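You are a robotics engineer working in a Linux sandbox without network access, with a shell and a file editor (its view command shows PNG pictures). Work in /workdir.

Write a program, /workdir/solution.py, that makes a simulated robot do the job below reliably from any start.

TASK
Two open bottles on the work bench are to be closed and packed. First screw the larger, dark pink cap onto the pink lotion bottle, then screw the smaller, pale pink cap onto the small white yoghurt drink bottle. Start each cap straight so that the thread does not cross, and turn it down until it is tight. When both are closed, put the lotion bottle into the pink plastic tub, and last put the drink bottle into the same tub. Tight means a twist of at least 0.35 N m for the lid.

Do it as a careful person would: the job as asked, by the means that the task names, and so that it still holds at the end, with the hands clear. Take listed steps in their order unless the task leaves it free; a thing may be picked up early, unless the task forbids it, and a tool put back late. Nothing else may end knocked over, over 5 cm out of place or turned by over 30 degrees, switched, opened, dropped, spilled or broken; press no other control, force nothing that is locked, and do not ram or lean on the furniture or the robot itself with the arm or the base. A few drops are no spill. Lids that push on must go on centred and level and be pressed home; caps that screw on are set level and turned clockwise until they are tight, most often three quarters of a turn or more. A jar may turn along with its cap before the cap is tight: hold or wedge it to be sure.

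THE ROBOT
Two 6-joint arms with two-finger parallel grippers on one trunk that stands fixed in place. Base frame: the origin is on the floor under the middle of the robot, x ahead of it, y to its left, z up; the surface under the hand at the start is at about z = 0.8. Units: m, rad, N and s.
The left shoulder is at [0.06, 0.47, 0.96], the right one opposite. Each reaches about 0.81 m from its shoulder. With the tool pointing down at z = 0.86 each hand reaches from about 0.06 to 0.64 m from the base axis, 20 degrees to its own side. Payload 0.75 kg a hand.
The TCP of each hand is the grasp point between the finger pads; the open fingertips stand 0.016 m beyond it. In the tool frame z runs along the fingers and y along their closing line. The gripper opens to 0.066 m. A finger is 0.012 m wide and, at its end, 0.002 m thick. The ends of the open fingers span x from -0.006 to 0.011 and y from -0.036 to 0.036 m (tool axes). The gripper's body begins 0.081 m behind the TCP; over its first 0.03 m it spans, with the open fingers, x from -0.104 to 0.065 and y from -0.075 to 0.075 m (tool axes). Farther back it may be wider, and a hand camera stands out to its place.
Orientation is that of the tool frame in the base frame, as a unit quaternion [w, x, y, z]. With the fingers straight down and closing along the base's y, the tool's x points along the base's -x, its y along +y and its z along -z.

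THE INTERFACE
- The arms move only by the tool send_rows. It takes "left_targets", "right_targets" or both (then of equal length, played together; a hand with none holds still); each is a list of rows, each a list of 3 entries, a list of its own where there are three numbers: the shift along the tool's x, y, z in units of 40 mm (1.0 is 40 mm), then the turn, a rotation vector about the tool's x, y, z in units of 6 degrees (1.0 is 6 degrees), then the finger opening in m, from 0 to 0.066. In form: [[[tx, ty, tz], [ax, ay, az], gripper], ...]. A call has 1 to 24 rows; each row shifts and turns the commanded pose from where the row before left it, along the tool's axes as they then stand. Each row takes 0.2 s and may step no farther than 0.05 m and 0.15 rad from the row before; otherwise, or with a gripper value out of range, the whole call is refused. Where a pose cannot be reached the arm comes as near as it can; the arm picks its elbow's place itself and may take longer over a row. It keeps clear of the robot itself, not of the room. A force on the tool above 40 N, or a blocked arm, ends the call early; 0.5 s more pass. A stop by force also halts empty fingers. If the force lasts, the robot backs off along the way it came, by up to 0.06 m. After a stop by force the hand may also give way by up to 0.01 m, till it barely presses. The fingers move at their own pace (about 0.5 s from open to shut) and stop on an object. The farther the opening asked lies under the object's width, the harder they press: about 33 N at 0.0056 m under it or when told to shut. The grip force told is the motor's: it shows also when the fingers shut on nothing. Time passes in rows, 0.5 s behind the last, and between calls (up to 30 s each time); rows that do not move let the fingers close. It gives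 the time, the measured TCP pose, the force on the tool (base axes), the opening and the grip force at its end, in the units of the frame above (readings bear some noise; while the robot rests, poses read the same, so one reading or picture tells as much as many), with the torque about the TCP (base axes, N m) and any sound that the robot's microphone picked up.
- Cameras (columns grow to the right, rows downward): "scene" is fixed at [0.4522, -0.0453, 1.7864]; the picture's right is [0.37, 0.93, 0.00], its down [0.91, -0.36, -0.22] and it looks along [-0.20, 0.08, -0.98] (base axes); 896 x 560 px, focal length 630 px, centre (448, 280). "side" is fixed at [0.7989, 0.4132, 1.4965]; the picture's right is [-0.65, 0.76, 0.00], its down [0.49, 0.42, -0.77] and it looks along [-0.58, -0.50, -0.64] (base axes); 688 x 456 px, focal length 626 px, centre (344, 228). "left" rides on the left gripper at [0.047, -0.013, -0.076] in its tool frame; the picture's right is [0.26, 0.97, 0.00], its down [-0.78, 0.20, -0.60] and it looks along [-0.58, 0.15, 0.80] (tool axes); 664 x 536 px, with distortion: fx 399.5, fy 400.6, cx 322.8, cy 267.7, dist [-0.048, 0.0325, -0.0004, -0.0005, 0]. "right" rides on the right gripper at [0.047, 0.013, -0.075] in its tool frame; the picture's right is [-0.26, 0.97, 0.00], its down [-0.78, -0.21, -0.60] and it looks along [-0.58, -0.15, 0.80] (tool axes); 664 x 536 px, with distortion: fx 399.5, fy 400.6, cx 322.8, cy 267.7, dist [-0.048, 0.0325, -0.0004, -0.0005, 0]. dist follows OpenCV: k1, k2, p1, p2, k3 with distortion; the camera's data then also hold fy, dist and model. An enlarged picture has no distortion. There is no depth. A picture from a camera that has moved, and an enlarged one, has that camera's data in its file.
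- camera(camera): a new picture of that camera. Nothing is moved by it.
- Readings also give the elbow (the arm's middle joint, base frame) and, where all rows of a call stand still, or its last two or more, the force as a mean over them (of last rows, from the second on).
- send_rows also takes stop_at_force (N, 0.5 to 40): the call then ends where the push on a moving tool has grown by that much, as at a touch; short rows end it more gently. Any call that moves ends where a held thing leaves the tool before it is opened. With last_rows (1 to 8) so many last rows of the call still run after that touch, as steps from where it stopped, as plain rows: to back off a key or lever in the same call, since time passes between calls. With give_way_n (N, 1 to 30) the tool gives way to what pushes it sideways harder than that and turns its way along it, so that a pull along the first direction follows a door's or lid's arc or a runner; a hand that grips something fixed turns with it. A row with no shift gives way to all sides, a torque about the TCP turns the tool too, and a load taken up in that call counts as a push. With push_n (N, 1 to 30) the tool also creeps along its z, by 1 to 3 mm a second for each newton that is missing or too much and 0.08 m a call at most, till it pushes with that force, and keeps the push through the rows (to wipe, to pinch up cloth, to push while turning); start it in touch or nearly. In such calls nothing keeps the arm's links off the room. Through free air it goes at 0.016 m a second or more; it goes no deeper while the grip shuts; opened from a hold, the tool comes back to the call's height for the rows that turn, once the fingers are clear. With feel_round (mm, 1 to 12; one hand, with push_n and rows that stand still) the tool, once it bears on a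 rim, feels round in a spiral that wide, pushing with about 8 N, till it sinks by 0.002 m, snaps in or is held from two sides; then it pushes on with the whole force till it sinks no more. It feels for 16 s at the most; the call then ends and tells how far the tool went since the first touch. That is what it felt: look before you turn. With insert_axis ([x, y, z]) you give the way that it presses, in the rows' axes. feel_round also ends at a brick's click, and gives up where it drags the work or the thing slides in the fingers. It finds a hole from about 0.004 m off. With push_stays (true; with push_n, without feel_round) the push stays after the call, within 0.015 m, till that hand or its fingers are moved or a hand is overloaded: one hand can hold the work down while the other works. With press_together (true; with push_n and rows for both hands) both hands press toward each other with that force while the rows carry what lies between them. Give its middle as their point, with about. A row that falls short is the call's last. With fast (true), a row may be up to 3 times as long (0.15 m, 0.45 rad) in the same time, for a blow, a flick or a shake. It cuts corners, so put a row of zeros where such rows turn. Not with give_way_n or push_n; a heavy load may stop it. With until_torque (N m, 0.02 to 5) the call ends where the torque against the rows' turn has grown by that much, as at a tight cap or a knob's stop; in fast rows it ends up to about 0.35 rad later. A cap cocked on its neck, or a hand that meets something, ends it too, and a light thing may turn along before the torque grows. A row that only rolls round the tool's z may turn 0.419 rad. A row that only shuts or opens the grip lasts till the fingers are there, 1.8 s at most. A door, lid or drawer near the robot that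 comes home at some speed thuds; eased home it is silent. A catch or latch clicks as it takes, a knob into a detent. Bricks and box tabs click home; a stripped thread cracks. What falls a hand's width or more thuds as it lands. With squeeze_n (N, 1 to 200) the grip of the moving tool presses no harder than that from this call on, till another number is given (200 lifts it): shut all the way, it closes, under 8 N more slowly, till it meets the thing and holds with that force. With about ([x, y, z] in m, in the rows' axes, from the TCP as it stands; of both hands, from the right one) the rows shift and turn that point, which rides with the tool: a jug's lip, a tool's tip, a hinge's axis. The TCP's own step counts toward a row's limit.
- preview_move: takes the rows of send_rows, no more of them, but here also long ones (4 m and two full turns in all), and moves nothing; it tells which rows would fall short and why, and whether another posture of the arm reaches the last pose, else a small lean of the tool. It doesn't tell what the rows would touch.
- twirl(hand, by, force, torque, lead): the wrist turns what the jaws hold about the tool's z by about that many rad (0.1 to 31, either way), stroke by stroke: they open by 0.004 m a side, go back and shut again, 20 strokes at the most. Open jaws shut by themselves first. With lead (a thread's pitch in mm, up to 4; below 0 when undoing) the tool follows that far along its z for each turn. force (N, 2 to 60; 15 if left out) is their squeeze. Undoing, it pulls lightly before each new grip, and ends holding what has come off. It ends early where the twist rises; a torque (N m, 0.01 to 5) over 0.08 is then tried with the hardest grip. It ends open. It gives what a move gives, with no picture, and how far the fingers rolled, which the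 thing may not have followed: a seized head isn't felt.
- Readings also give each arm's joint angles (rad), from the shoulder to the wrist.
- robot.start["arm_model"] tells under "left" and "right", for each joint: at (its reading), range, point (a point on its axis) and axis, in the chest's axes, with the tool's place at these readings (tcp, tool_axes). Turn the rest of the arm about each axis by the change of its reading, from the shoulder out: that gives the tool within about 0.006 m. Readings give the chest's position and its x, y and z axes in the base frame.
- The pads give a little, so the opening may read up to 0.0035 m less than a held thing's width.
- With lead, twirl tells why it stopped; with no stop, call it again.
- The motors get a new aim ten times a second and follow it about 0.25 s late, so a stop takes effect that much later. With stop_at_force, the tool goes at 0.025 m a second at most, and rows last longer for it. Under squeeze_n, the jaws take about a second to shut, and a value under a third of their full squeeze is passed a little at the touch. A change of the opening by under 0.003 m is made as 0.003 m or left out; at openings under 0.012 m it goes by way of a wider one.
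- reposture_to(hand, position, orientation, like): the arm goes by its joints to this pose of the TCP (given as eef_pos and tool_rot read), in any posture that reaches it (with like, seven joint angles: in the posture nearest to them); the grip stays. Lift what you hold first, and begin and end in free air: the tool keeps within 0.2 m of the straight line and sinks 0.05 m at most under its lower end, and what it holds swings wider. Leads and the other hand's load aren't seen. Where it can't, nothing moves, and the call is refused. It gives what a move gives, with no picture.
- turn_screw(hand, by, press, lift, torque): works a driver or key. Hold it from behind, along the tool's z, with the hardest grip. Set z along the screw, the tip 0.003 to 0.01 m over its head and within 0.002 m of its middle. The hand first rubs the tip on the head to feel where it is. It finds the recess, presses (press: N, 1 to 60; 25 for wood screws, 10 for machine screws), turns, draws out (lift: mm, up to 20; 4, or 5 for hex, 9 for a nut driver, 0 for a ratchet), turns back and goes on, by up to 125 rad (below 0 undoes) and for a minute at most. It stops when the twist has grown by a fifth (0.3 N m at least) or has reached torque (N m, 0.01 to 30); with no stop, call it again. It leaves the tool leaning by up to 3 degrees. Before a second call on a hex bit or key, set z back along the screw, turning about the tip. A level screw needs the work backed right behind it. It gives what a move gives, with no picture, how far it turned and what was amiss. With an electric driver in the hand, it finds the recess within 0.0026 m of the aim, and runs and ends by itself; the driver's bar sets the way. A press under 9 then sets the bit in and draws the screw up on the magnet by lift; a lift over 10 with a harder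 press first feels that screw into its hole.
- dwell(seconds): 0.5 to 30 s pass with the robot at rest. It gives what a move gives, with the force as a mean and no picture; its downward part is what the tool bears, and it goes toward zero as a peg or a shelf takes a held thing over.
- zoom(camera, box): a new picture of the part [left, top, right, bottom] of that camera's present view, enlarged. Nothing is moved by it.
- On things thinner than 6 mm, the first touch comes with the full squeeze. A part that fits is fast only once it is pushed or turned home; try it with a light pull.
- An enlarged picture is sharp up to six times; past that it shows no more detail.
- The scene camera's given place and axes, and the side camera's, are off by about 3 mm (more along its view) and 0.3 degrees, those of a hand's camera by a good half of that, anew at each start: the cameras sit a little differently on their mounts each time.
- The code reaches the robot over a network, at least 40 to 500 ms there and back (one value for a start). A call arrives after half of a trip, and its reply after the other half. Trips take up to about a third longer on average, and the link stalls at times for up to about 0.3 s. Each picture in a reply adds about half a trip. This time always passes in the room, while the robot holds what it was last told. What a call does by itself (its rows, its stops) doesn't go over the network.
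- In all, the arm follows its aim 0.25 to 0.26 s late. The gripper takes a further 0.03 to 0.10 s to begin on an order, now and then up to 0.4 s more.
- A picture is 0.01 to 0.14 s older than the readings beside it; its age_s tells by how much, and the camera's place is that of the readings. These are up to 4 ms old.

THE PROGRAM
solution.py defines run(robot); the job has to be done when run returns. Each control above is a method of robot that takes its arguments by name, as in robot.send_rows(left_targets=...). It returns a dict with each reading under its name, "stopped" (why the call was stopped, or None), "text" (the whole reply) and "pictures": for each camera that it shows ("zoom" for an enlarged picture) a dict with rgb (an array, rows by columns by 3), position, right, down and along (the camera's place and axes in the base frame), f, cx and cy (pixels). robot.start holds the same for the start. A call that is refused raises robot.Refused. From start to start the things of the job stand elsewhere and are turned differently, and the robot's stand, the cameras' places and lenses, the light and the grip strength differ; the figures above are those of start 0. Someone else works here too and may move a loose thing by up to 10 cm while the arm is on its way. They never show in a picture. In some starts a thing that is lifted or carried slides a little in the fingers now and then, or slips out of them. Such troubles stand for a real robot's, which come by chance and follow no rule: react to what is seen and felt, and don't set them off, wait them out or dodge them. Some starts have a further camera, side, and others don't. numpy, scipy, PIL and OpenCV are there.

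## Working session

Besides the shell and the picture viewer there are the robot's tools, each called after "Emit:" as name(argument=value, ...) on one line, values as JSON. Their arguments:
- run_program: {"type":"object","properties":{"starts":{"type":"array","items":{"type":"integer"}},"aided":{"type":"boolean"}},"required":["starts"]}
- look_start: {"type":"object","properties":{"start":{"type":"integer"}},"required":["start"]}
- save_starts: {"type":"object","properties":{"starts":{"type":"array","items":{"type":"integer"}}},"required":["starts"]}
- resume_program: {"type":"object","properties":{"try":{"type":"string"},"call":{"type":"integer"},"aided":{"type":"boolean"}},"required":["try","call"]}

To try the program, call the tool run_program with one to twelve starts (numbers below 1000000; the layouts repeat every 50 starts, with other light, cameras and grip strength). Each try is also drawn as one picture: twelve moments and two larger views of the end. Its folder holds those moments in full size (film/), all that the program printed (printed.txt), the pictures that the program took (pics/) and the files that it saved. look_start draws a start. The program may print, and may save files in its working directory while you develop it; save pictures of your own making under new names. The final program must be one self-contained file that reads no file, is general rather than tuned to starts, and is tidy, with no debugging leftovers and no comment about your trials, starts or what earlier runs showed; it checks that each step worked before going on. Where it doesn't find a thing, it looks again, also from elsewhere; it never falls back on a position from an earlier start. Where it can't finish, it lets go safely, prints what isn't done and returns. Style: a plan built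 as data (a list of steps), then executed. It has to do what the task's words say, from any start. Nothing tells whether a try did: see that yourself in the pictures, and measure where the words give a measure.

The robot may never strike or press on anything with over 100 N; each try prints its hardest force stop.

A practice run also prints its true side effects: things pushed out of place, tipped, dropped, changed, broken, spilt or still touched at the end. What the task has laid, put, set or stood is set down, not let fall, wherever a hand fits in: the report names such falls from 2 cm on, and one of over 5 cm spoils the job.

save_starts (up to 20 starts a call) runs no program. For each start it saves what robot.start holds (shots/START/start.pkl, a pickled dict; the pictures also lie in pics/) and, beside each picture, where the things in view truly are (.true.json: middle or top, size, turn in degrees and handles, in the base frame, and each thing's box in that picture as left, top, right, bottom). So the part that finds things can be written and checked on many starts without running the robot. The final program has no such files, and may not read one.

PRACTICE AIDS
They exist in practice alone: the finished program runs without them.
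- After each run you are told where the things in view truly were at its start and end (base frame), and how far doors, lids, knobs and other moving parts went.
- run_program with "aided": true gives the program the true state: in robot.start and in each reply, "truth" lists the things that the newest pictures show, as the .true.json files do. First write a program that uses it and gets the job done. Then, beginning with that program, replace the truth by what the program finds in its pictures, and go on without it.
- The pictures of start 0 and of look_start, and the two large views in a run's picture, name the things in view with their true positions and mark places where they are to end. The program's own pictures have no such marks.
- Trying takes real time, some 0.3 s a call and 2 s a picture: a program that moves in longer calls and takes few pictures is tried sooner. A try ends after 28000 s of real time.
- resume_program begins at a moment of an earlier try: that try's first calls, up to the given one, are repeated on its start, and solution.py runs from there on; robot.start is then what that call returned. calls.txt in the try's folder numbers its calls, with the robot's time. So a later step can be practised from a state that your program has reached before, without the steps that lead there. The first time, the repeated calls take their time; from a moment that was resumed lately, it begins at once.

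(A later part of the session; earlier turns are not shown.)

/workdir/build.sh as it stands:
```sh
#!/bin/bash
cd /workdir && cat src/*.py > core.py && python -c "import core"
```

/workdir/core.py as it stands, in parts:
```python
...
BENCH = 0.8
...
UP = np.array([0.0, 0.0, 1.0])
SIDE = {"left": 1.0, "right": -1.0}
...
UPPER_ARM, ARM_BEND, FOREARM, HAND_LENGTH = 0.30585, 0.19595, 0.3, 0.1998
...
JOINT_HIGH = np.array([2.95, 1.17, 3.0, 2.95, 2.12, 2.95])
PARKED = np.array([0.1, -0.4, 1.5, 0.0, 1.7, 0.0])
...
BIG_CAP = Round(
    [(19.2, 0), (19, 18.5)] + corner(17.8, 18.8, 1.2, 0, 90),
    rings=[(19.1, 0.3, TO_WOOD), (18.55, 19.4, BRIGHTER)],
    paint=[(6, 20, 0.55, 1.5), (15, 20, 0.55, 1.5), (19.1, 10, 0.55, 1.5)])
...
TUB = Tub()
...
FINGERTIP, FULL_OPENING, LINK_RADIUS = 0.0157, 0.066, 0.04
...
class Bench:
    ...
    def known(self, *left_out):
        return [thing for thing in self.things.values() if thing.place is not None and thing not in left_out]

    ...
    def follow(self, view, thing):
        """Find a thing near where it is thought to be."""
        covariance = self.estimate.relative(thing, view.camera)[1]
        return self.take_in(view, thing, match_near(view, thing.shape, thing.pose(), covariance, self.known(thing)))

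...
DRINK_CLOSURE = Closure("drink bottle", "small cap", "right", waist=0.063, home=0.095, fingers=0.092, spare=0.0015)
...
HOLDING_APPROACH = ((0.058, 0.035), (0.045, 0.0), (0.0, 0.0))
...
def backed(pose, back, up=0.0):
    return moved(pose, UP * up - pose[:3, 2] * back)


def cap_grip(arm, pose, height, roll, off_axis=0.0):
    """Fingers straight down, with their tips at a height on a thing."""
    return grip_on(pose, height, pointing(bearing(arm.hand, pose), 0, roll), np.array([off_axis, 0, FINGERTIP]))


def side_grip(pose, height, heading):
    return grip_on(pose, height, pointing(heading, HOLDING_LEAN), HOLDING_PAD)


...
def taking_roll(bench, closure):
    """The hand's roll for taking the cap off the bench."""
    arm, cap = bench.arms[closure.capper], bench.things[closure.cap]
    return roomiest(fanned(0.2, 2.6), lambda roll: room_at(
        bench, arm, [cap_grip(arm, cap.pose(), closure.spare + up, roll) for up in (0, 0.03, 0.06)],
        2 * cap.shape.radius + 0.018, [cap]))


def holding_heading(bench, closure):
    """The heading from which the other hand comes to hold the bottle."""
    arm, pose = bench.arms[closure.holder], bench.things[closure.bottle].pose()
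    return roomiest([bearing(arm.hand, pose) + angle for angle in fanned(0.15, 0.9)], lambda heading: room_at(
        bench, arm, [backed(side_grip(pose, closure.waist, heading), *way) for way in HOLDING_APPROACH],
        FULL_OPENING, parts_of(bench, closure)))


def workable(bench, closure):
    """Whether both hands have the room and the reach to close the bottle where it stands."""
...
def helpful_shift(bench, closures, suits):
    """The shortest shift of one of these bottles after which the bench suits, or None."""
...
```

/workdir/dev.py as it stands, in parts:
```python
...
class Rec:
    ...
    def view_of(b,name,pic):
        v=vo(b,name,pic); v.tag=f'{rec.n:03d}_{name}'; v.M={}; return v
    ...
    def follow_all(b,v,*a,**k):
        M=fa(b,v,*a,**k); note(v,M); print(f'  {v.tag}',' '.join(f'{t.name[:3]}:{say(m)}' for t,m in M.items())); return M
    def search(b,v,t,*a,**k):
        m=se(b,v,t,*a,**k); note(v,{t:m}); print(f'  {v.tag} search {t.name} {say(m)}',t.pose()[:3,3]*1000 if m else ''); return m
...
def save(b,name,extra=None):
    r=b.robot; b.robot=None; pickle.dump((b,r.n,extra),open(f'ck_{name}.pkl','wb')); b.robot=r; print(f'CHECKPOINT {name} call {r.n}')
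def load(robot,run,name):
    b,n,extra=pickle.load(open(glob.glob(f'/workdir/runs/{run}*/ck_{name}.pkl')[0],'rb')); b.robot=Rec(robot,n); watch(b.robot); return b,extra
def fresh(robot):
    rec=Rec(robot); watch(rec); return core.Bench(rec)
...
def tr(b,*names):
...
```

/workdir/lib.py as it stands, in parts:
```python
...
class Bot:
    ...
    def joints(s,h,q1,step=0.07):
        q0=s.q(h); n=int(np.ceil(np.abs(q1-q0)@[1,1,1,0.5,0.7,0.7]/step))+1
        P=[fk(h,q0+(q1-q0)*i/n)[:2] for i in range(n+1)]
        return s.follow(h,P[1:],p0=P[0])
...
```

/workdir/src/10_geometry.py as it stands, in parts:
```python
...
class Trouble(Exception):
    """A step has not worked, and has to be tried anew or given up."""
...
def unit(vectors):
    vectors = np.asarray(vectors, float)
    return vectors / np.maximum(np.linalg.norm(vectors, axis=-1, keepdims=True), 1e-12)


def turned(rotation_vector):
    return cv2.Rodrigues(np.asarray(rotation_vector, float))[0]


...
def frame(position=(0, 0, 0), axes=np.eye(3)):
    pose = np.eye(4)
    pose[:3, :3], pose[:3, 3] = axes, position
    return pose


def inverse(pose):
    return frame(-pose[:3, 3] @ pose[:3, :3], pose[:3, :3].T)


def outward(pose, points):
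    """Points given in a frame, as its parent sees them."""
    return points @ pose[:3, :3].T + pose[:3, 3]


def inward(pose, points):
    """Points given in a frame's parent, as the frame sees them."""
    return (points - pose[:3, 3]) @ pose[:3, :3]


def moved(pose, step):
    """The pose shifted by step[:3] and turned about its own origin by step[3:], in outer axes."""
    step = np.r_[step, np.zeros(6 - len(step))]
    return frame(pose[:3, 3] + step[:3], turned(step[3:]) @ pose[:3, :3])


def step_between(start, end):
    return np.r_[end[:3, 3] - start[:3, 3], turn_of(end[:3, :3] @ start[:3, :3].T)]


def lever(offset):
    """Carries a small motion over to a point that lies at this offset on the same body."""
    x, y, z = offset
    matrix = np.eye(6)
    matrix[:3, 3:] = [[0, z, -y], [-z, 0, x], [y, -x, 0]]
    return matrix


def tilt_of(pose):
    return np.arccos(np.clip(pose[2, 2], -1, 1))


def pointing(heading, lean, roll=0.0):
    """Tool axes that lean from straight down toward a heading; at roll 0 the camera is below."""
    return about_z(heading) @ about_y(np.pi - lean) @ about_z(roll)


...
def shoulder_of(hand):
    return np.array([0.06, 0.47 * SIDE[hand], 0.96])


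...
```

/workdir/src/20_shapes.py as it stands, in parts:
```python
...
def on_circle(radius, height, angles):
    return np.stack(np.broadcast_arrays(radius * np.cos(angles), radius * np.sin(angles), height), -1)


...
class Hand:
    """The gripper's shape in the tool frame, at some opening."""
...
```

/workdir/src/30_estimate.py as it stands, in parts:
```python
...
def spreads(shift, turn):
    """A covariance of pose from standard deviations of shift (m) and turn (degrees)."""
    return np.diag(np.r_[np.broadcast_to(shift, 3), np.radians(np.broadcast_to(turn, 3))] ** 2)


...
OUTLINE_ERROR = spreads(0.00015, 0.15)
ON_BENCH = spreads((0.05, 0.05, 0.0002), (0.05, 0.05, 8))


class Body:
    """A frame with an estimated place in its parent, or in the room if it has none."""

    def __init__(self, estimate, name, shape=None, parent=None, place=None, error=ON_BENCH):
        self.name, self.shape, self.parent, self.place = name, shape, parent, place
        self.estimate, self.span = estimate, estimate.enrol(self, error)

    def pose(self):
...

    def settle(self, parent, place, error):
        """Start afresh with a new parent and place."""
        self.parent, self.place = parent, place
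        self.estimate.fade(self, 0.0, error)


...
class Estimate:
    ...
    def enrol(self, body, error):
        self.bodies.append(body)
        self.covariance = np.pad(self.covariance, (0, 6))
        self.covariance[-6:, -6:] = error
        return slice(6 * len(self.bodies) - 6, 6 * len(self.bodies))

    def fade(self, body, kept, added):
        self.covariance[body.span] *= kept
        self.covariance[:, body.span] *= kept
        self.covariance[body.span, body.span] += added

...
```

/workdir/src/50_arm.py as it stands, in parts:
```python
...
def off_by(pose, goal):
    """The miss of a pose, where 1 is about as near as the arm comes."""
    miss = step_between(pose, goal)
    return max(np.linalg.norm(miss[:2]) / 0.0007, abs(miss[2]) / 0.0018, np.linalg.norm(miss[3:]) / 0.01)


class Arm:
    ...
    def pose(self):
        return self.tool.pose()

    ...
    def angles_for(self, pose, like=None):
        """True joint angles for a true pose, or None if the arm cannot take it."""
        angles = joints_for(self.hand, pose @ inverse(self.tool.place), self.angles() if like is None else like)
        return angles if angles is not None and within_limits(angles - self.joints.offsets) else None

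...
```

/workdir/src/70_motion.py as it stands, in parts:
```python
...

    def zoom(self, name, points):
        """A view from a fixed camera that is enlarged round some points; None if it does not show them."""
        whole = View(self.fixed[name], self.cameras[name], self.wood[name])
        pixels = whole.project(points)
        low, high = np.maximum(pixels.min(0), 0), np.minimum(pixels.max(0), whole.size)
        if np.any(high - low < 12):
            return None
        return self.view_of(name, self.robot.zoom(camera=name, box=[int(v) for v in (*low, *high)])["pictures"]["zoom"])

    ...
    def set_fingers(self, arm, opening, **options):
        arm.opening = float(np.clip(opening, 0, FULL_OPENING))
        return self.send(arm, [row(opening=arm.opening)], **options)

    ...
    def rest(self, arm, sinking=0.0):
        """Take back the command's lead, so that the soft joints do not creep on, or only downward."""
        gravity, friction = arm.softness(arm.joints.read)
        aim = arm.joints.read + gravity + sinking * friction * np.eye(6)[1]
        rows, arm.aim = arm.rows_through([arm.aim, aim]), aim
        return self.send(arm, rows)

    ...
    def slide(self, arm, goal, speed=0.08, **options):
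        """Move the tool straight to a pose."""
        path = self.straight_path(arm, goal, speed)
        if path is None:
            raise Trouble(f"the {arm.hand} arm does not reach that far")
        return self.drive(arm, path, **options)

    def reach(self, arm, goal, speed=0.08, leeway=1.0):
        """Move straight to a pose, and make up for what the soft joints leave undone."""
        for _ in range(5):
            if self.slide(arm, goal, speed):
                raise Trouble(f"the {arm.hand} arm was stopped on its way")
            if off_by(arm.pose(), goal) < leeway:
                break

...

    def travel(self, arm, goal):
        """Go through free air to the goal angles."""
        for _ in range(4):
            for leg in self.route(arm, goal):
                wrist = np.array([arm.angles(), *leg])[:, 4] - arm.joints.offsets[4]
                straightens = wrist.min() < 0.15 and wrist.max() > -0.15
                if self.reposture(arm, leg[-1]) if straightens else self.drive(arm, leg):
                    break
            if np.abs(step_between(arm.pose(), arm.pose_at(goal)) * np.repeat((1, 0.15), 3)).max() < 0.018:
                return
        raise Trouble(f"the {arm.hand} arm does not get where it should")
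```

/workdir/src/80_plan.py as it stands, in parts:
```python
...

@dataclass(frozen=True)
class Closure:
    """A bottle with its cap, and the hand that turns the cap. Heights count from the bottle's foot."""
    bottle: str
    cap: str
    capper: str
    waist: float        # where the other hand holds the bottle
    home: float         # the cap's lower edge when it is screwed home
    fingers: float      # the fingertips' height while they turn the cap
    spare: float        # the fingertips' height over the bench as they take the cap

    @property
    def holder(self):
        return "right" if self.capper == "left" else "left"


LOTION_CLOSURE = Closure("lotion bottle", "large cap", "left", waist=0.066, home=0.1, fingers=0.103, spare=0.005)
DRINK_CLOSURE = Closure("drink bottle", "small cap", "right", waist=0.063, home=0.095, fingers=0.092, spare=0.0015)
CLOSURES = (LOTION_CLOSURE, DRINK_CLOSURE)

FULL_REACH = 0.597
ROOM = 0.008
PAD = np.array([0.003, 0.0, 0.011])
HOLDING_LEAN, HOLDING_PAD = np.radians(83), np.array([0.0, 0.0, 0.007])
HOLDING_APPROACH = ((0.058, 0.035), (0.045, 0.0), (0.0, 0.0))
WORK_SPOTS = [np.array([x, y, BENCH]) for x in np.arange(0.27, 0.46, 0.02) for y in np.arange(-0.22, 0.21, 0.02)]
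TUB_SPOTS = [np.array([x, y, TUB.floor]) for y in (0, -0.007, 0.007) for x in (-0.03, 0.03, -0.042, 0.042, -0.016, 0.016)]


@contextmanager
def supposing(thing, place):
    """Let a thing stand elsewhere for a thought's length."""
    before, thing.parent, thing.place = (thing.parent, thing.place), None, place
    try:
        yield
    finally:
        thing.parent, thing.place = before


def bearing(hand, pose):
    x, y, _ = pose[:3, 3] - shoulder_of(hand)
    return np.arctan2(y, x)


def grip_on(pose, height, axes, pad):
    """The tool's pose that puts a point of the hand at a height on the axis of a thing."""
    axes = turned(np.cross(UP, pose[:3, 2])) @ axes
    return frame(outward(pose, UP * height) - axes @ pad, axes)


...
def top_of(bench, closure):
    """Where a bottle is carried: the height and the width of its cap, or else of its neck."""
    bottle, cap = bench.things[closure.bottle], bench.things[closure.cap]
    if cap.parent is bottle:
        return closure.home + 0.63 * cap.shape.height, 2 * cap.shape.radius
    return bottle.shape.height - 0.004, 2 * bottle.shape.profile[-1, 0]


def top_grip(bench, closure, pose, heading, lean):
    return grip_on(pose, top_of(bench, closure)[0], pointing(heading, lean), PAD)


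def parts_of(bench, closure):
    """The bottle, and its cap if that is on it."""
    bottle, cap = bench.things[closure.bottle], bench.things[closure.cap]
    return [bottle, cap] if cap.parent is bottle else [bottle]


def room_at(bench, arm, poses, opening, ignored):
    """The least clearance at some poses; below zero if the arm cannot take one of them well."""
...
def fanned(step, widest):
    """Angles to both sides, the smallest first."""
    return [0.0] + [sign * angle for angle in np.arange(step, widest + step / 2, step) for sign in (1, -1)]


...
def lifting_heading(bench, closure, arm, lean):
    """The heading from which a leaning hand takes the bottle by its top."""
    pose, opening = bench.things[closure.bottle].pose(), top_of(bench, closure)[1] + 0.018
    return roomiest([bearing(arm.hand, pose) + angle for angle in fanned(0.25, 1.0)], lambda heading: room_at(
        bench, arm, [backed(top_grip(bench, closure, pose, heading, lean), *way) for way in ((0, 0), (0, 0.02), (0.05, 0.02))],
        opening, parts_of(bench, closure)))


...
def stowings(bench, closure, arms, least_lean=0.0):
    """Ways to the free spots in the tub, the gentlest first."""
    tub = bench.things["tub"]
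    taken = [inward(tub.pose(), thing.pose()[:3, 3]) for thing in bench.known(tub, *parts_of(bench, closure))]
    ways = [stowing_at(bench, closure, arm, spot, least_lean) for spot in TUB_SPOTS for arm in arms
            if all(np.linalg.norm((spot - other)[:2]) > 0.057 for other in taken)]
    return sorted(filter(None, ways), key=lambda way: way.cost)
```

```bash
cd /workdir && export OMP_NUM_THREADS=1; python p3.py 'range(25)' 1 > a.txt & python p3.py 'range(25,50)' 1 > b.txt; wait; cat a.txt b.txt | sed -E 's/\[(lot|dri): [^]]*\]//g; s/ +/ /g'
```

```text
0 : 0.1s | r [30. 0.] l6 gap 0 cost 0 pick False | r [-30. -7.] l26 gap 0 cost 3 pick True 2.2s
1 : 0.2s | r [-30. 0.] l6 gap 0 cost 0 pick False | r [30. -7.] l0 gap 0 cost 1 pick True 0.8s
2 : 0.0s | r [30. 7.] l48 gap 18 cost 25 pick True | l [-30. 7.] l46 gap 29 cost 36 pick True 3.6s
3 : 0.8s | r [-30. 0.] l16 gap 0 cost 0 pick False | r [30. 7.] l12 gap 0 cost 1 pick True 2.1s
4 : 0.1s | r [-30. 0.] l26 gap 0 cost 1 pick True | r [42. 0.] l56 gap 17 cost 23 pick True 3.3s
5 : 0.2s | r [16. -7.] l42 gap 6 cost 14 pick True | r [-42. -7.] l62 gap 32 cost 40 pick True 3.3s
6 : 0.2s | l [-16. 7.] l36 gap 0 cost 3 pick True | l [42. 7.] l40 gap 25 cost 32 pick True 3.4s
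7 : 0.1s | r [16. 0.] l4 gap 0 cost 0 pick False | r [-42. 0.] l18 gap 0 cost 3 pick True 1.6s
8 : 0.6s | r [-30. 7.] l10 gap 0 cost 1 pick True | r [42. 0.] l28 gap 0 cost 5 pick True 2.3s
9 : 0.2s | r [-30. 0.] l0 gap 0 cost 0 pick False | r [30. 0.] l4 gap 0 cost 1 pick True 1.5s
10 : 0.1s | r [16. 0.] l22 gap 0 cost 1 pick True | r [-42. 0.] l44 gap 0 cost 7 pick True 2.4s
11 : 0.4s | r [42. 0.] l18 gap 0 cost 3 pick False | r [-30. 7.] l40 gap 0 cost 7 pick True 2.5s
12 : 1.6s | r [30. 0.] l26 gap 0 cost 0 pick True | r [-30. -7.] l30 gap 0 cost 4 pick True 1.4s
13 : 0.3s | r [-30. 0.] l0 gap 0 cost 0 pick False | r [30. 0.] l4 gap 0 cost 0 pick True 2.1s
14 : 0.0s | r [-42. 0.] l16 gap 0 cost 1 pick False | r [30. 7.] l32 gap 0 cost 6 pick True 3.7s
15 : 0.0s | r [-30. -7.] l44 gap 13 cost 20 pick True | l [30. -7.] l42 gap 26 cost 34 pick True 3.9s
16 : 0.1s | r [-30. 0.] l10 gap 0 cost 0 pick False | r [30. 0.] l20 gap 0 cost 1 pick True 2.2s
17 : 0.3s | r [30. 0.] l22 gap 0 cost 1 pick False | r [-42. 0.] l48 gap 6 cost 13 pick True 3.5s
18 : 0.1s | r [-16. 7.] l36 gap 0 cost 1 pick False | l [42. -7.] l50 gap 8 cost 15 pick True 2.3s
19 : 0.1s | r [-42. 0.] l12 gap 0 cost 0 pick False | r [16. 0.] l26 gap 0 cost 5 pick True 1.3s
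20 : 0.1s | r [-16. 0.] l16 gap 0 cost 0 pick False | r [42. 0.] l36 gap 0 cost 8 pick True 2.3s
21 : 0.0s | r [-30. 7.] l36 gap 6 cost 14 pick True | r [30. 7.] l48 gap 30 cost 37 pick True 3.6s
22 : 0.2s | r [16. 0.] l42 gap 3 cost 10 pick True | r [-42. -7.] l60 gap 36 cost 43 pick True 1.9s
23 : 0.0s | r [30. -7.] l38 gap 8 cost 16 pick False | r [-42. -7.] l54 gap 34 cost 42 pick True 2.4s
24 : 0.0s | r [-30. 0.] l24 gap 0 cost 0 pick True | r [30. 0.] l14 gap 0 cost 0 pick True 2.2s
25 : 0.2s | r [-16. 0.] l18 gap 0 cost 0 pick True | r [42. 7.] l42 gap 6 cost 14 pick True 2.2s
26 : 0.0s | r [16. 0.] l20 gap 0 cost 1 pick True | r [-42. 0.] l34 gap 0 cost 6 pick True 2.4s
27 : 0.2s | r [-30. 0.] l32 gap 0 cost 4 pick True | r [30. -7.] l40 gap 17 cost 24 pick True 3.4s
28 : 0.2s | r [30. 0.] l26 gap 0 cost 2 pick False | r [-30. -7.] l34 gap 18 cost 26 pick True 2.7s
29 : 0.0s | r [-30. 0.] l26 gap 0 cost 1 pick True | r [30. 7.] l38 gap 13 cost 21 pick True 2.5s
30 : 0.1s | l [-30. -7.] l36 gap 12 cost 18 pick True | l [30. 0.] l50 gap 38 cost 43 pick True 3.3s
31 : 0.9s | r [30. -7.] l42 gap 7 cost 14 pick True | r [-30. -7.] l48 gap 33 cost 39 pick True 3.6s
32 : 0.8s | r [-42. 0.] l20 gap 0 cost 2 pick True | r [30. 7.] l36 gap 0 cost 6 pick True 3.7s
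33 : 0.1s | l [-16. 0.] l14 gap 0 cost 0 pick True | l [42. 0.] l36 gap 0 cost 6 pick True 2.0s
34 : 0.0s | r [30. 0.] l26 gap 0 cost 1 pick True | r [-30. 7.] l40 gap 14 cost 22 pick True 3.0s
35 : 0.1s | r [30. 0.] l4 gap 0 cost 1 pick False | r [-30. 0.] l0 gap 0 cost 1 pick True 2.0s
36 : 1.1s | r [-16. 0.] l18 gap 0 cost 0 pick True | r [42. 0.] l2 gap 0 cost 1 pick True 1.9s
37 : 0.1s | r [-16. 0.] l26 gap 0 cost 1 pick False | r [42. -7.] l40 gap 0 cost 7 pick True 2.6s
38 : 0.0s | r [42. 0.] l16 gap 0 cost 2 pick False | r [-30. 0.] l34 gap 0 cost 6 pick True 3.2s
39 : 0.3s | r [30. 0.] l0 gap 0 cost 0 pick False | r [-30. 7.] l10 gap 0 cost 2 pick True 0.6s
40 : 0.8s | r [-42. 0.] l4 gap 0 cost 1 pick False | r [16. 0.] l18 gap 0 cost 5 pick True 1.9s
41 : 0.0s | r [-30. -7.] l36 gap 0 cost 7 pick True | l [30. -7.] l40 gap 14 cost 21 pick True 4.1s
42 : 0.2s | r [30. -7.] l34 gap 6 cost 13 pick True | r [-42. -7.] l62 gap 24 cost 32 pick True 3.4s
43 : 0.1s | r [-30. 0.] l8 gap 0 cost 0 pick True | r [30. 7.] l28 gap 0 cost 3 pick True 2.5s
44 : 0.0s | r [-42. 0.] l14 gap 0 cost 1 pick False | r [16. 7.] l28 gap 0 cost 6 pick True 1.4s
45 : 0.0s | r [-42. 0.] l22 gap 0 cost 3 pick False | r [42. 7.] l42 gap 3 cost 10 pick True 4.0s
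46 : 0.1s | r [30. 0.] l26 gap 0 cost 1 pick False | r [-42. 0.] l56 gap 15 cost 23 pick True 3.7s
47 : lot FAIL 12.0s | r [30. 0.] l32 gap 0 cost 6 pick True | r [-42. -7.] l50 gap 8 cost 16 pick True 3.4s
48 : 0.2s | r [16. 0.] l8 gap 0 cost 0 pick False | r [-42. 0.] l22 gap 0 cost 5 pick True 1.0s
49 : 0.0s | r [-30. 0.] l26 gap 0 cost 0 pick False | l [42. 0.] l48 gap 4 cost 11 pick True 2.4s
```

```bash
cd /workdir && python - <<'E'
p='src/80_plan.py'; s=open(p).read()
a=s.index("@dataclass\nclass Stowing")
s=s[:a]+'''@dataclass
class Stowing:
    """How a bottle goes into the tub: to which spot in it, and how far over the floor it is let go."""
    cost: float
    arm: Arm
    spot: np.ndarray
    heading: float
    lean: float
    gap: float


def least_lean(hand, point, heading):
    """How far the hand must lean toward a heading for its pads to reach a point; 90 degrees if no lean will do."""
    leans = np.linspace(0, np.pi / 2, 91)
    wrists = point - (HAND_LENGTH + PAD[2]) * on_circle(np.sin(leans), -np.cos(leans), heading)
    return leans[np.linalg.norm(wrists - shoulder_of(hand), axis=1) < FULL_REACH - 0.002].min(initial=np.pi / 2)


def stowing_at(bench, closure, spot, taken):
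    """The gentlest way to stand a bottle on a spot in the tub, beside the bottles on the spots taken.

    Far out, the hand has to lean so much that the rim keeps it from bringing the bottle quite down.
    """
    tub, (height, width) = bench.things["tub"].pose(), top_of(bench, closure)
    place, stands = frame(outward(tub, spot)), bench.things[closure.bottle].pose()
    ways = []
    for arm in bench.arms.values():
        hull = Hand(arm.hand, width + 0.007).hull()
        hull = hull[hull[:, 2] > -0.1]
        fetching = least_lean(arm.hand, outward(stands, UP * (height + 0.02)), bearing(arm.hand, stands))
        for angle in fanned(0.1, 0.8):
            heading = bearing(arm.hand, place) + angle
            needed = least_lean(arm.hand, outward(place, UP * (height + 0.01)), heading)
            for lean in {needed, max(needed, fetching)}:
                if lean < 1.05:
                    points = inward(tub, outward(grip_on(place, height, pointing(heading, lean), PAD), hull))
                    gap, wide_gap = (headroom_lacking(points, taken, margin) for margin in (0.004, 0.011))
                    cost = (gap + 0.3 * (wide_gap - gap) + 0.001 * abs(angle) + 0.1 * abs(spot[1])
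                            + 0.004 * (lean < fetching))
                    ways.append(Stowing(cost, arm, spot, heading, lean, gap))
    return min(ways, key=lambda way: way.cost, default=None)


def headroom_lacking(points, taken, margin):
    """How far points in the tub's frame must rise to keep a margin from its rim and the bottles in it."""
    beside = [(np.abs(TUB.beside(points * (1, 1, 0) + UP * TUB.height) + TUB.wall / 2) - TUB.wall / 2, TUB.height)]
    beside += [(np.linalg.norm((points - spot)[:, :2], axis=1) - BIG_CAP.radius, 0.125) for spot in taken]
    return max((top + np.sqrt(margin**2 - np.maximum(side[side < margin], 0) ** 2) - points[side < margin, 2]).max(initial=0)
               for side, top in beside)


def best_stowing(bench, closures, taken):
    """The gentlest way for the first of some bottles, with a thought for those that follow."""
    ways = [stowing_at(bench, closures[0], spot, taken) for spot in TUB_SPOTS
            if all(np.linalg.norm((spot - other)[:2]) > 0.055 for other in taken)]
    best = None
    for way in sorted(filter(None, ways), key=lambda way: way.cost):
        if closures[1:] and (best is None or way.cost < best.cost):
            following = best_stowing(bench, closures[1:], [*taken, way.spot])
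            way.cost = np.hypot(way.cost, following.cost if following else 1.0)
        if best is None or way.cost < best.cost:
            best = way
    return best
'''
s=s.replace("TUB_SPOTS = [np.array([x, y, TUB.floor]) for y in (0, -0.007, 0.007) for x in (-0.03, 0.03, -0.042, 0.042, -0.016, 0.016)]",
"TUB_SPOTS = [np.array([end * x, y, TUB.floor])\n             for end in (1, -1) for x in (0.014, 0.021, 0.028, 0.035, 0.042) for y in (0, -0.008, 0.008)]")
open(p,'w').write(s)
p='p3.py'; s=open(p).read()
s=s.replace("for c in CLOSURES:\n        w=stowings(b,c,b.arms.values())","taken=[]\n      for i,c in enumerate(CLOSURES):\n        w=best_stowing(b,CLOSURES[i:],taken)").replace("w=w[0]; ","taken.append(w.spot); ")
s=s.replace(" cost {w.cost*1e3:.0f} pick {lifting_heading(b,c,w.arm,w.lean) is not None}"," pick {lifting_heading(b,c,w.arm,w.lean) is not None} room {room_at(b,w.arm,[top_grip(b,c,frame(outward(b.things[\"tub\"].pose(),w.spot+UP*w.gap)),w.heading,w.lean)],top_of(b,c)[1]+0.007,parts_of(b,c))*1e3:.0f}")
open(p,'w').write(s)
E
./build.sh; export OMP_NUM_THREADS=1; python p3.py 'range(25)' 1 > a.txt & python p3.py 'range(25,50)' 1 > b.txt; wait; cat a.txt b.txt | sed -E 's/\[(lot|dri): [^]]*\]//g; s/ +/ /g; s/pick True //g'
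```

```text
0 : 0.1s | r [-28. -8.] l31 gap 0 room 12 | r [28. 0.] l7 gap 0 room 10 1.5s
1 : 0.2s | r [35. 0.] l4 gap 0 pick False room 12 | r [-28. 0.] l4 gap 0 room 11 1.0s
2 : 0.0s | l [-28. 8.] l46 gap 16 room 2 | r [28. 8.] l43 gap 25 room -1000 3.1s
3 : 0.8s | r [-28. 8.] l29 gap 0 pick False room 11 | r [35. 0.] l10 gap 0 room 11 1.7s
4 : 0.1s | r [28. -8.] l37 gap 2 room 1 | r [-28. 0.] l29 gap 0 room 4 2.1s
5 : 0.2s | r [-35. -8.] l52 gap 21 room -1000 | r [28. -8.] l36 gap 13 room -1000 2.8s
6 : 0.1s | l [21. 8.] l39 gap 4 room 2 | l [-35. 8.] l32 gap 2 room 4 2.5s
7 : 0.1s | r [-14. 0.] l22 gap 0 pick False room 11 | r [42. 0.] l0 gap 0 room 11 1.2s
8 : 0.6s | r [14. 0.] l25 gap 0 room 12 | r [-42. 0.] l6 gap 0 room 10 1.6s
9 : 0.2s | r [-35. 0.] l19 gap 0 room 11 | r [28. 0.] l4 gap 0 room 11 1.3s
10 : 0.2s | r [-35. -8.] l33 gap 0 room 4 | r [28. 0.] l21 gap 0 room 11 2.5s
11 : 0.5s | r [-21. -8.] l36 gap 0 room 4 | r [35. 0.] l20 gap 0 room 7 1.5s
12 : 1.7s | r [-35. -8.] l31 gap 0 room 9 | r [28. -8.] l28 gap 0 room 11 2.7s
13 : 0.3s | r [-35. 0.] l19 gap 0 room 12 | r [28. 0.] l4 gap 0 room 11 1.5s
14 : 0.0s | r [21. 0.] l35 gap 0 room 4 | r [-42. 0.] l16 gap 0 room 7 3.0s
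15 : 0.1s | l [28. -8.] l48 gap 13 room -1000 | r [-28. -8.] l43 gap 19 room -1000 3.8s
16 : 0.1s | r [35. -8.] l26 gap 0 pick False room 12 | r [-28. 0.] l9 gap 0 room 11 1.7s
17 : 0.3s | r [-35. 8.] l35 gap 0 room 2 | r [28. 8.] l26 gap 0 room 12 2.8s
18 : 0.1s | r [21. 8.] l42 gap 1 pick False room 3 | r [-35. 8.] l34 gap 4 room 3 3.4s
19 : 0.1s | r [14. 0.] l26 gap 0 room 7 | r [-42. 0.] l10 gap 0 room 9 1.2s
20 : 0.1s | r [28. 8.] l27 gap 0 room 11 | r [-35. 0.] l15 gap 0 room 11 2.0s
21 : 0.0s | r [28. 8.] l48 gap 19 room 3 | r [-28. 8.] l34 gap 11 room 1 2.6s
22 : 0.2s | r [-21. 0.] l49 gap 27 room -1000 | r [35. 0.] l36 gap 13 room -1000 2.2s
23 : 0.0s | r [-28. -8.] l48 gap 20 room -1000 | r [28. -8.] l37 gap 13 room -1000 2.0s
24 : 0.0s | r [-28. -8.] l24 gap 0 room 12 | r [35. 0.] l15 gap 0 room 11 2.3s
25 : 0.2s | r [28. 8.] l28 gap 0 room 11 | r [-35. 0.] l18 gap 0 room 9 2.2s
26 : 0.0s | r [-14. -8.] l29 gap 0 room 8 | r [42. 0.] l13 gap 0 room 9 2.0s
27 : 0.2s | r [14. -8.] l36 gap 1 room 2 | r [-42. 0.] l23 gap 2 room 1 2.1s
28 : 0.2s | r [-21. -8.] l36 gap 1 room 1 | r [35. -8.] l30 gap 0 room 5 1.5s
29 : 0.0s | r [35. 8.] l36 gap 1 room 1 | r [-28. 8.] l30 gap 0 room 9 2.0s
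30 : 0.1s | l [35. -8.] l53 gap 23 room 3 | l [-21. -8.] l40 gap 16 room -1000 2.9s
31 : 0.9s | r [-28. -8.] l48 gap 17 room -1000 | r [28. -8.] l37 gap 13 room 2 3.2s
32 : 0.8s | r [14. 8.] l32 gap 0 room 4 | r [-42. 0.] l19 gap 0 room 5 2.5s
33 : 0.1s | l [28. 8.] l26 gap 0 room 11 | l [-35. 0.] l15 gap 0 room 11 2.2s
34 : 0.0s | r [-28. 8.] l34 gap 0 room 2 | r [28. 0.] l22 gap 0 room 4 2.4s
35 : 0.1s | r [35. 0.] l19 gap 0 pick False room 12 | r [-21. 0.] l0 gap 0 room 10 1.5s
36 : 1.1s | r [-14. -8.] l19 gap 0 room 10 | r [42. 0.] l2 gap 0 room 10 1.1s
37 : 0.1s | l [28. -8.] l35 gap 0 room 8 | r [-28. 0.] l20 gap 0 room 6 1.6s
38 : 0.0s | r [-28. -8.] l34 gap 0 room 5 | r [42. 0.] l16 gap 0 room 7 2.0s
39 : 0.3s | r [35. 0.] l11 gap 0 pick False room 13 | r [-35. 0.] l12 gap 0 room 11 1.4s
40 : 0.8s | r [14. -8.] l19 gap 0 room 11 | r [-42. 0.] l3 gap 0 room 9 1.4s
41 : 0.0s | l [28. -8.] l38 gap 3 room 4 | r [-28. -8.] l37 gap 7 room 3 3.3s
42 : 0.2s | r [-28. -8.] l44 gap 14 room 2 | r [28. -8.] l33 gap 10 room 2 2.3s
43 : 0.1s | r [35. 0.] l22 gap 0 room 10 | r [-28. 0.] l8 gap 0 room 11 2.9s
44 : 0.0s | r [14. 0.] l28 gap 0 room 6 | r [-42. 0.] l13 gap 0 room 8 1.3s
45 : 0.0s | r [21. 8.] l36 gap 1 pick False room 4 | r [-35. 0.] l23 gap 0 room 4 2.6s
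46 : 0.1s | r [-28. -8.] l38 gap 3 room 1 | r [28. 0.] l29 gap 0 room 4 2.2s
47 : lot FAIL 12.1s | r [28. -8.] l30 gap 0 pick False room 5 | r [-42. -8.] l50 gap 6 room 4 2.5s
48 : 0.2s | l [-28. 0.] l28 gap 0 room 10 | r [42. 0.] l0 gap 0 room 10 1.0s
49 : 0.0s | l [-42. 0.] l25 gap 0 room 5 | r [21. 8.] l37 gap 1 room 3 2.7s
```

```bash
cd /workdir && python - <<'E'
p='src/70_motion.py'; s=open(p).read()
s=s.replace('''    def zoom(self, name, points):''','''    def sight(self, arm, *needed):
        """Look with a hand's camera, and make sure of the things that are needed."""
        view = self.view_of(arm.hand, self.robot.camera(camera=arm.hand)["pictures"][arm.hand])
        matches = self.follow_all(view)
        for thing in needed:
            if thing not in matches or not matches[thing].good:
                self.doubt(thing, 4)
                if not self.follow(view, thing).good:
                    raise Trouble(f"the {thing.name} is not where it was")

    def doubt(self, thing, scale=1.0):
        """Allow for a thing having been nudged on the bench, or having slid in the fingers or on its neck."""
        self.estimate.fade(thing, 1.0, scale**2 * thing.play)

    def zoom(self, name, points):''')
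s=s.replace('''    def travel(self, arm, goal):''','''    def fly(self, arm, pose):
        """Go through free air to a pose."""
        angles = arm.angles_for(pose, PARKED)
        if angles is None:
            raise Trouble(f"the {arm.hand} arm does not reach that far")
        self.travel(arm, angles)

    def travel(self, arm, goal):''')
s+='''
    def come_to(self, arm, goal, needed, leeway=1.0):
        """Go to a pose that is worked out anew after each look, till a look bears it out."""
        for _ in range(4):
            self.reach(arm, goal(), leeway=leeway)
            self.sight(arm, *needed)
            if off_by(arm.pose(), goal()) < 1.5 * leeway:
                return
        if off_by(arm.pose(), goal()) > 3 * leeway:
            raise Trouble(f"the {arm.hand} hand does not come near enough to its place")
'''
open(p,'w').write(s)
p='src/30_estimate.py'; s=open(p).read()
s=s.replace('''        self.estimate, self.span = estimate, estimate.enrol(self, error)
''','''        self.estimate, self.span, self.play = estimate, estimate.enrol(self, error), NUDGED
''')
s=s.replace('''    def settle(self, parent, place, error):
        """Start afresh with a new parent and place."""
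        self.parent, self.place = parent, place
''','''    def settle(self, parent, place, error, play=NUDGED):
        """Start afresh with a new parent and place; play is how far the body may stray from it unseen."""
        self.parent, self.place, self.play = parent, place, play
''')
s=s.replace('''ON_BENCH = spreads((0.05, 0.05, 0.0002), (0.05, 0.05, 8))
''','''ON_BENCH = spreads((0.05, 0.05, 0.0002), (0.05, 0.05, 8))
SET_DOWN = spreads((0.004, 0.004, 0.0002), 0.05)
NUDGED = spreads((0.002, 0.002, 0), (0, 0, 1))
IN_FINGERS = spreads((0.001, 0.0004, 0.001), (0.7, 1.5, 1.5))
ON_NECK = spreads((0.0003, 0.0003, 0.002), (1.5, 1.5, 0.1))
''')
open(p,'w').write(s)
E
cat > src/90_steps.py <<'E'
# ---------------------------------------------------------------- taking and letting go

def cast(bench, closure):
    """The arm that turns, the arm that holds, the bottle and the cap."""
    return (bench.arms[closure.capper], bench.arms[closure.holder],
            bench.things[closure.bottle], bench.things[closure.cap])


def shut_on(bench, arm, thing, width):
    bench.rest(arm)
    bench.set_fingers(arm, 0.0)
    if not width - 0.006 < arm.width < width + 0.001:
        raise Trouble(f"the {arm.hand} hand has missed the {thing.name}")
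    arm.load = thing


def grip(bench, arm, thing, height, width):
    """Shut the fingers on a thing at a height of it; from then on it rides with the hand."""
    shut_on(bench, arm, thing, width)
    place = inverse(arm.pose()) @ thing.pose()
    axis, between = unit(place[:3, 2] * (1, 0, 1)), outward(place, UP * height) * (1, 0, 1)
    play = lever(-axis * height) @ IN_FINGERS @ lever(-axis * height).T
    thing.settle(arm.tool, frame(between - axis * height, turned(np.cross(place[:3, 2], axis)) @ place[:3, :3]), play, play)


def let_go(bench, arm, opening, level=BENCH):
    """Open the fingers; what rode with the hand then stands on that level."""
    bench.rest(arm)
    bench.set_fingers(arm, opening)
    thing, arm.load = arm.load, None
    if thing and thing.parent is arm.tool:
        thing.settle(None, frame((*thing.pose()[:2, 3], level)), SET_DOWN)


def survey(bench):
    """With both arms out of the way, find all things that are not in a hand."""
    for arm in bench.arms.values():
        bench.travel(arm, PARKED)
    view = bench.zoom("scene", np.array(list(itertools.product((0.22, 0.7), (-0.3, 0.3), (0.8, 0.9)))))
    for thing in bench.known():
        bench.doubt(thing)
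    matches = bench.follow_all(view)
    for thing in bench.things.values():
        if thing.parent is None and not (thing in matches and matches[thing].good):
            bench.search(view, thing)
    for thing in bench.things.values():
        if thing.place is None:
            raise Trouble(f"the {thing.name} is not to be seen")


def look_over(bench, arm, thing, heading):
    """Look at a thing from above and behind, which also tells where the hand truly is."""
    point = thing.pose()[:3, 3] * (1, 1, 0) + on_circle(-0.12, BENCH + 0.21, heading)
    bench.fly(arm, frame(point, pointing(heading, max(0.3, least_lean(arm.hand, point, heading) + 0.1))))
    bench.doubt(thing)
    bench.sight(arm, thing)


def lift_bottle(bench, closure, arm, heading, lean):
    """Take a bottle by its top and lift it just off the bench."""
    parts, (height, width) = parts_of(bench, closure), top_of(bench, closure)
    bottle = parts[0]

    def near(back, up):
        return lambda: backed(top_grip(bench, closure, bottle.pose(), heading, lean), back, up)

    look_over(bench, arm, bottle, heading)
    bench.set_fingers(arm, width + 0.018)
    bench.fly(arm, near(0.05, 0.02)())
    bench.sight(arm, bottle)
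    bench.come_to(arm, near(0.015, 0.008), [bottle], leeway=2)
    bench.come_to(arm, near(0, 0), [bottle])
    grip(bench, arm, bottle, height, width)
    bench.reach(arm, moved(arm.pose(), UP * 0.008), leeway=2)
    bench.sight(arm, bottle)


def carrying(arm, place, axes):
    """The tool's pose, with about these axes, that gives its load a place and the axis of that place."""
    held = arm.load.place
    for _ in range(2):
        axes = turned(np.cross(axes @ held[:3, 2], place[:3, 2])) @ axes
    return frame(place[:3, 3] - axes @ held[:3, 3], axes)


def set_down(bench, arm, spot):
    """Lower the load upright onto a spot of the bench, let go and draw back."""
    thing = arm.load
    bench.slide(arm, carrying(arm, frame(spot - UP * 0.003), arm.pose()[:3, :3]), speed=0.02)
    let_go(bench, arm, arm.width + 0.018)
    bench.slide(arm, backed(arm.pose(), 0.05, 0.02))
    bench.sight(arm, thing)


def shift_bottle(bench, shift):
    arm, bottle = shift.arm, bench.things[shift.closure.bottle]
    lift_bottle(bench, shift.closure, arm, shift.heading, shift.lean)
    axes = pointing(shift.heading, shift.lean)
    bench.reach(arm, carrying(arm, frame(shift.spot + UP * 0.008), axes), speed=0.04, leeway=4)
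    bench.doubt(bottle)
    bench.sight(arm, bottle)
    set_down(bench, arm, shift.spot)
    bench.travel(arm, PARKED)


def arrange(bench, closure, suits):
    """Shift bottles, closed ones by choice, till the bench suits."""
    bottle = bench.things[closure.bottle]
    others = [other for other in CLOSURES if other is not closure and not packed(bench, other)]
    order = sorted([closure, *others], key=lambda each: not closed(bench, each))

    def apart():
        return all(np.linalg.norm(step_between(bottle.pose(), bench.things[other.bottle].pose())[:3]) > 0.2
                   for other in others)

    for _ in range(3):
        if suits():
            return
        shift = helpful_shift(bench, order, suits) or (not apart() and helpful_shift(bench, others, apart))
        if not shift:
            break
        shift_bottle(bench, shift)
    if not suits():
        raise Trouble(f"there is no room to work on the {bottle.name}")


# ---------------------------------------------------------------- closing a bottle

FIRST_ROLL = -2.5
SNUG, TIGHT = 0.2, 0.55


def make_room(bench, closure):
    arrange(bench, closure, lambda: workable(bench, closure))


def take_cap(bench, closure):
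    arm, _, bottle, cap = cast(bench, closure)
    roll, width = taking_roll(bench, closure), 2 * cap.shape.radius
    if roll is None:
        raise Trouble(f"there is no room to take the {cap.name}")

    def over(up):
        return lambda: cap_grip(arm, cap.pose(), closure.spare + up, roll, off_axis=0.001)

    bench.set_fingers(arm, width + 0.018)
    bench.fly(arm, over(0.15)())
    bench.doubt(cap)
    bench.sight(arm, cap)
    bench.come_to(arm, over(0.03), [cap], leeway=2)
    bench.come_to(arm, over(0), [cap])
    grip(bench, arm, cap, cap.shape.height / 2, width)
    bench.slide(arm, moved(arm.pose(), UP * 0.05))
    bench.sight(arm, cap)


def hold_bottle(bench, closure):
    capper, arm, bottle, _ = cast(bench, closure)
    aside = frame((0.3, bottle.pose()[1, 3] + 0.2 * SIDE[capper.hand], BENCH + 0.1))
    if capper.load:
        bench.fly(capper, cap_grip(capper, aside, 0, 0))
    heading = holding_heading(bench, closure)
    if heading is None:
        raise Trouble(f"there is no room to hold the {bottle.name}")
    far, near, there = (lambda way=way: backed(side_grip(bottle.pose(), closure.waist, heading), *way)
                        for way in HOLDING_APPROACH)
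    bench.set_fingers(arm, FULL_OPENING)
    look_over(bench, arm, bottle, heading)
    bench.fly(arm, far())
    bench.sight(arm, bottle)
    bench.come_to(arm, near, [bottle], leeway=2)
    bench.come_to(arm, there, [bottle])
    grip(bench, arm, bottle, closure.waist, 2 * bottle.shape.radius)
    bench.rest(arm, sinking=0.7)
    bench.sight(arm, bottle)


def cap_on_neck(bottle, cap):
    """How high on the bottle the cap's lower edge is, and how far the cap is out of level."""
    place = inverse(bottle.pose()) @ cap.pose()
    return place[2, 3], tilt_of(place)


def set_cap(bench, closure):
    arm, holder, bottle, cap = cast(bench, closure)
    rim = bottle.shape.height

    def at(height):
        return lambda: carrying(arm, bottle.pose() @ frame(UP * height),
                                pointing(bearing(arm.hand, bottle.pose()), 0, FIRST_ROLL))

    bench.fly(arm, at(rim + 0.035)())
    for _ in range(3):
        bench.doubt(cap, 2)
        bench.sight(arm, cap, bottle)
        bench.come_to(arm, at(rim + 0.006), [cap, bottle])
        bench.slide(arm, at(closure.home - 0.002)(), speed=0.02)
        bench.doubt(cap)
        bench.doubt(bottle)
        bench.sight(arm, cap, bottle)
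        height, tilt = cap_on_neck(bottle, cap)
        if height < rim - 0.003 and tilt < np.radians(3):
            cap.settle(bottle, frame(UP * height), ON_NECK, ON_NECK)
            return
        bench.reach(arm, at(rim + 0.012)(), leeway=2)
    raise Trouble(f"the {cap.name} does not go onto the neck")


def regrip_cap(bench, closure, roll):
    """Take the cap on its neck squarely, with the hand at this roll."""
    arm, _, bottle, cap = cast(bench, closure)

    def there():
        return cap_grip(arm, bottle.pose(), closure.fingers, roll)

    bench.roll(arm, SIDE[arm.hand] * (arm.angles() - arm.angles_for(there()))[5], 0.4)
    bench.come_to(arm, there, [cap])
    shut_on(bench, arm, cap, 2 * cap.shape.radius)


def check_cap(bench, closure):
    """Let go of the cap and see from both hands whether it is down and level."""
    arm, holder, bottle, cap = cast(bench, closure)
    let_go(bench, arm, 2 * cap.shape.radius + 0.014)
    bench.slide(arm, moved(arm.pose(), UP * 0.025))
    bench.doubt(cap)
    bench.doubt(bottle)
    bench.sight(arm, cap, bottle)
    bench.sight(holder, bottle)
    height, tilt = cap_on_neck(bottle, cap)
    return height < closure.home + 0.0015 and tilt < np.radians(3)


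def run_down(bench, closure):
    arm, _, _, cap = cast(bench, closure)
    for _ in range(4):
        if arm.load is None:
            regrip_cap(bench, closure, FIRST_ROLL)
        stroke = JOINT_HIGH[5] - 0.15 + SIDE[arm.hand] * arm.joints.read[5]
        if bench.roll(arm, stroke, 0.12, until_torque=SNUG):
            break
        let_go(bench, arm, 2 * cap.shape.radius + 0.014)
    if not check_cap(bench, closure):
        raise Trouble(f"the {cap.name} has not gone down level")


def tighten(bench, closure):
    arm, holder, _, cap = cast(bench, closure)
    regrip_cap(bench, closure, -1.0)
    for _ in range(25):
        bench.roll(arm, 0.03, 0.04)
        print("   twist", arm.moment[2], holder.moment[2])
        if arm.moment[2] > TIGHT:
            break
    check_cap(bench, closure)


def release_bottle(bench, closure):
    capper, arm, bottle, _ = cast(bench, closure)
    bench.slide(capper, moved(capper.pose(), UP * 0.02))
    bench.travel(capper, PARKED)
    let_go(bench, arm, FULL_OPENING)
    for back, up in ((0.045, 0.002), (0.013, 0.035)):
        bench.slide(arm, backed(arm.pose(), back, up))
    bench.travel(arm, PARKED)


def closed(bench, closure):
    return bench.things[closure.cap].parent is bench.things[closure.bottle]


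def packed(bench, closure):
    return False
E
./build.sh; cat > solution.py <<'E'
import sys; sys.path.insert(0,'/workdir')
from dev import *
def run(robot):
    b=fresh(robot); sys.stdout=open('log.txt','w',buffering=1)
    try:
        survey(b)
        for c in (DRINK_CLOSURE,):
            for f in (make_room,take_cap,hold_bottle,set_cap,run_down,tighten,release_bottle):
                print('==',f.__name__); f(b,c); print('   TRUE',tr(b,'lotion','drink','lid'))
                if b.things[c.cap].parent is b.things[c.bottle]: print('   cap',cap_on_neck(b.things[c.bottle],b.things[c.cap])*np.array([1000,57.3]))
                save(b,f.__name__+c.bottle[0])
    except Exception: traceback.print_exc(file=sys.stdout)
E
```

```text
(no output)
```

Emit:
run_program(starts=[0], aided=true)

```text
start 0: the program ran to its end; ended at 101 s after 89 calls; force stops 0; side effects: drink is still touched; drink/cap is still touched; picture: runs/019_start0/film.png
truly, at the start (base frame, m): lotion bottle middle [0.367, 0.138, 0.858], turned 14.0 degrees; yoghurt drink middle [0.375, -0.056, 0.851], turned 66.0 degrees; pink strainer tub top [0.534, -0.083, 0.804], turned 171.0 degrees; lid middle [0.3, 0.18, 0.81], turned -90.0 degrees; lid middle [0.3, -0.2, 0.805], turned -90.0 degrees; pink strainer tub middle [0.534, -0.083, 0.876], turned 171.0 degrees; stiff noodle dough bar middle [0.5, 0.31, 0.821], turned -86.0 degrees
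truly, at the end (base frame, m): lotion bottle middle [0.367, 0.138, 0.858], turned 14.0 degrees; yoghurt drink middle [0.376, -0.057, 0.852], turned 66.0 degrees; pink strainer tub top [0.534, -0.083, 0.804], turned 171.0 degrees; lid middle [0.382, -0.054, 0.917], turned 61.0 degrees; pink strainer tub middle [0.534, -0.083, 0.876], turned 171.0 degrees; lid middle [0.3, 0.18, 0.81], turned -90.0 degrees; cup sealer power switch middle [0.627, -0.205, 0.817], turned to -10.0 degrees (shut -10.0, open 10.0); stiff noodle dough bar middle [0.5, 0.31, 0.821], turned -86.0 degrees; cake press lever middle [0.726, 0.12, 0.977], turned to -0.0 degrees (shut 0.0, open 44.0); stiff noodle dough bar middle [0.555, 0.31, 0.821], turned -91.0 degrees; pastry board middle [0.57, 0.305, 0.806], turned -90.0 degrees; chilled bean paste portion middle [0.63, 0.28, 0.828], turned -90.0 degrees; sesame mill drawer middle [0.794, -0.05, 0.835], slid to 0.0 (shut 0.0, open 0.074); mung bean cake press middle [0.755, 0.12, 0.85], turned -90.0 degrees; sesame mill crank middle [0.82, -0.106, 0.978], turned to -0.0 degrees (shut 0.0, open 360.0)
truly, parts that move: cup sealer power switch turns from -10 (shut) to 10 (open) degrees: -10 at the start, -10 to -10 on the way, -10 at the end; clip drawer slides from 0 (shut) to 328 (open) mm: 0 at the start, 0 to 0 on the way, 0 at the end; cup sealer lever turns from 0 (shut) to 44 (open) degrees: -0 at the start, -0 to -0 on the way, -0 at the end; cake press lever turns from 0 (shut) to 44 (open) degrees: -0 at the start, -0 to -0 on the way, -0 at the end; sesame mill drawer slides from 0 (shut) to 74 (open) mm: 0 at the start, 0 to 0 on the way, 0 at the end; sesame mill crank turns from 0 (shut) to 360 (open) degrees: -0 at the start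, -0 to -0 on the way, -0 at the end
```

```bash
cd /workdir && cat $(ls -d runs/* | tail -1)/log.txt
```

```text
  003_scene 
  003_scene search tub 1.00/0.99/0.79 [532.26 -82.68 800.  ]
  003_scene search lotion bottle 0.58/0.96/1.00 [363.24 139.08 800.  ]
  003_scene search drink bottle 0.99/0.97/1.00 [373.13 -55.09 799.99]
  003_scene search large cap 0.73/0.79/1.00 [295.95 182.66 799.99]
  003_scene search small cap 0.91/0.93/1.00 [ 295.6  -198.04  799.99]
== make_room
   TRUE lot 367,138,800 y14 t0  | yog 375,-56,800 y66 t0 
CHECKPOINT make_roomd call 3
== take_cap
  006_right sma:0.98/0.98/1.00 dri:0.79/0.92/0.85 tub:0.73/1.00/0.57
  008_right sma:0.86/1.00/1.00 dri:0.61/1.00/0.25 tub:0.65/1.00/0.23
  010_right sma:0.87/1.00/1.00 dri:0.68/1.00/0.23 tub:0.55/1.00/0.21
  016_right sma:0.89/1.00/1.00 dri:0.62/1.00/0.15
  019_right sma:0.88/0.99/1.00 dri:0.67/1.00/0.15
  025_right sma:0.89/1.00/1.00 dri:0.57/1.00/0.15
  029_right sma:0.74/0.98/0.77 dri:0.72/1.00/0.22 tub:0.55/1.00/0.22
   TRUE lot 367,138,800 y14 t0  | yog 375,-56,800 y66 t0  | lid 299,-202,845 y-90 t1 
CHECKPOINT take_capd call 29
== hold_bottle
  033_left dri:0.92/0.97/1.00 tub:0.73/1.00/0.93 lot:0.87/0.92/0.27
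  036_left tub:0.84/0.97/0.41 dri:0.95/0.97/0.39
  038_left dri:0.94/0.98/0.64 tub:0.75/0.94/0.50
  040_left dri:0.91/0.98/0.61 tub:0.78/0.85/0.34
  044_left dri:0.90/0.96/0.51 tub:0.86/0.92/0.31
   TRUE lot 367,138,800 y14 t0  | yog 375,-56,800 y66 t0  | lid 295,-259,899 y-92 t0 
CHECKPOINT hold_bottled call 44
== set_cap
  048_right sma:0.82/0.98/0.77 dri:0.53/0.99/0.56
  052_right sma:0.85/0.98/0.75 dri:0.62/0.98/0.38
  054_right sma:0.86/0.99/0.76 dri:0.53/0.99/0.34
  057_right sma:0.81/0.98/0.77 dri:0.67/0.98/0.39
  063_right sma:0.87/0.99/0.77 dri:0.58/0.98/0.37
  065_right sma:0.84/1.00/0.77 dri:0.78/0.96/0.29
  067_right sma:0.90/0.98/0.78 dri:0.71/0.97/0.34
  070_right sma:0.86/0.99/0.78 dri:0.72/0.98/0.32
  076_right sma:0.87/0.99/0.79 dri:0.71/0.97/0.33
  079_right sma:0.89/0.99/0.78 dri:0.76/0.99/0.31
  085_right sma:0.87/0.99/0.78 dri:0.74/0.96/0.33
  087_right sma:0.84/0.99/0.78 dri:0.75/0.98/0.31
Traceback (most recent call last):
  File "solution.py", line 9, in run
    print('==',f.__name__); f(b,c); print('   TRUE',tr(b,'lotion','drink','lid'))
                            ~^^^^^
  File "/workdir/core.py", line 1641, in set_cap
    raise Trouble(f"the {cap.name} does not go onto the neck")
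core.Trouble: the small cap does not go onto the neck
```

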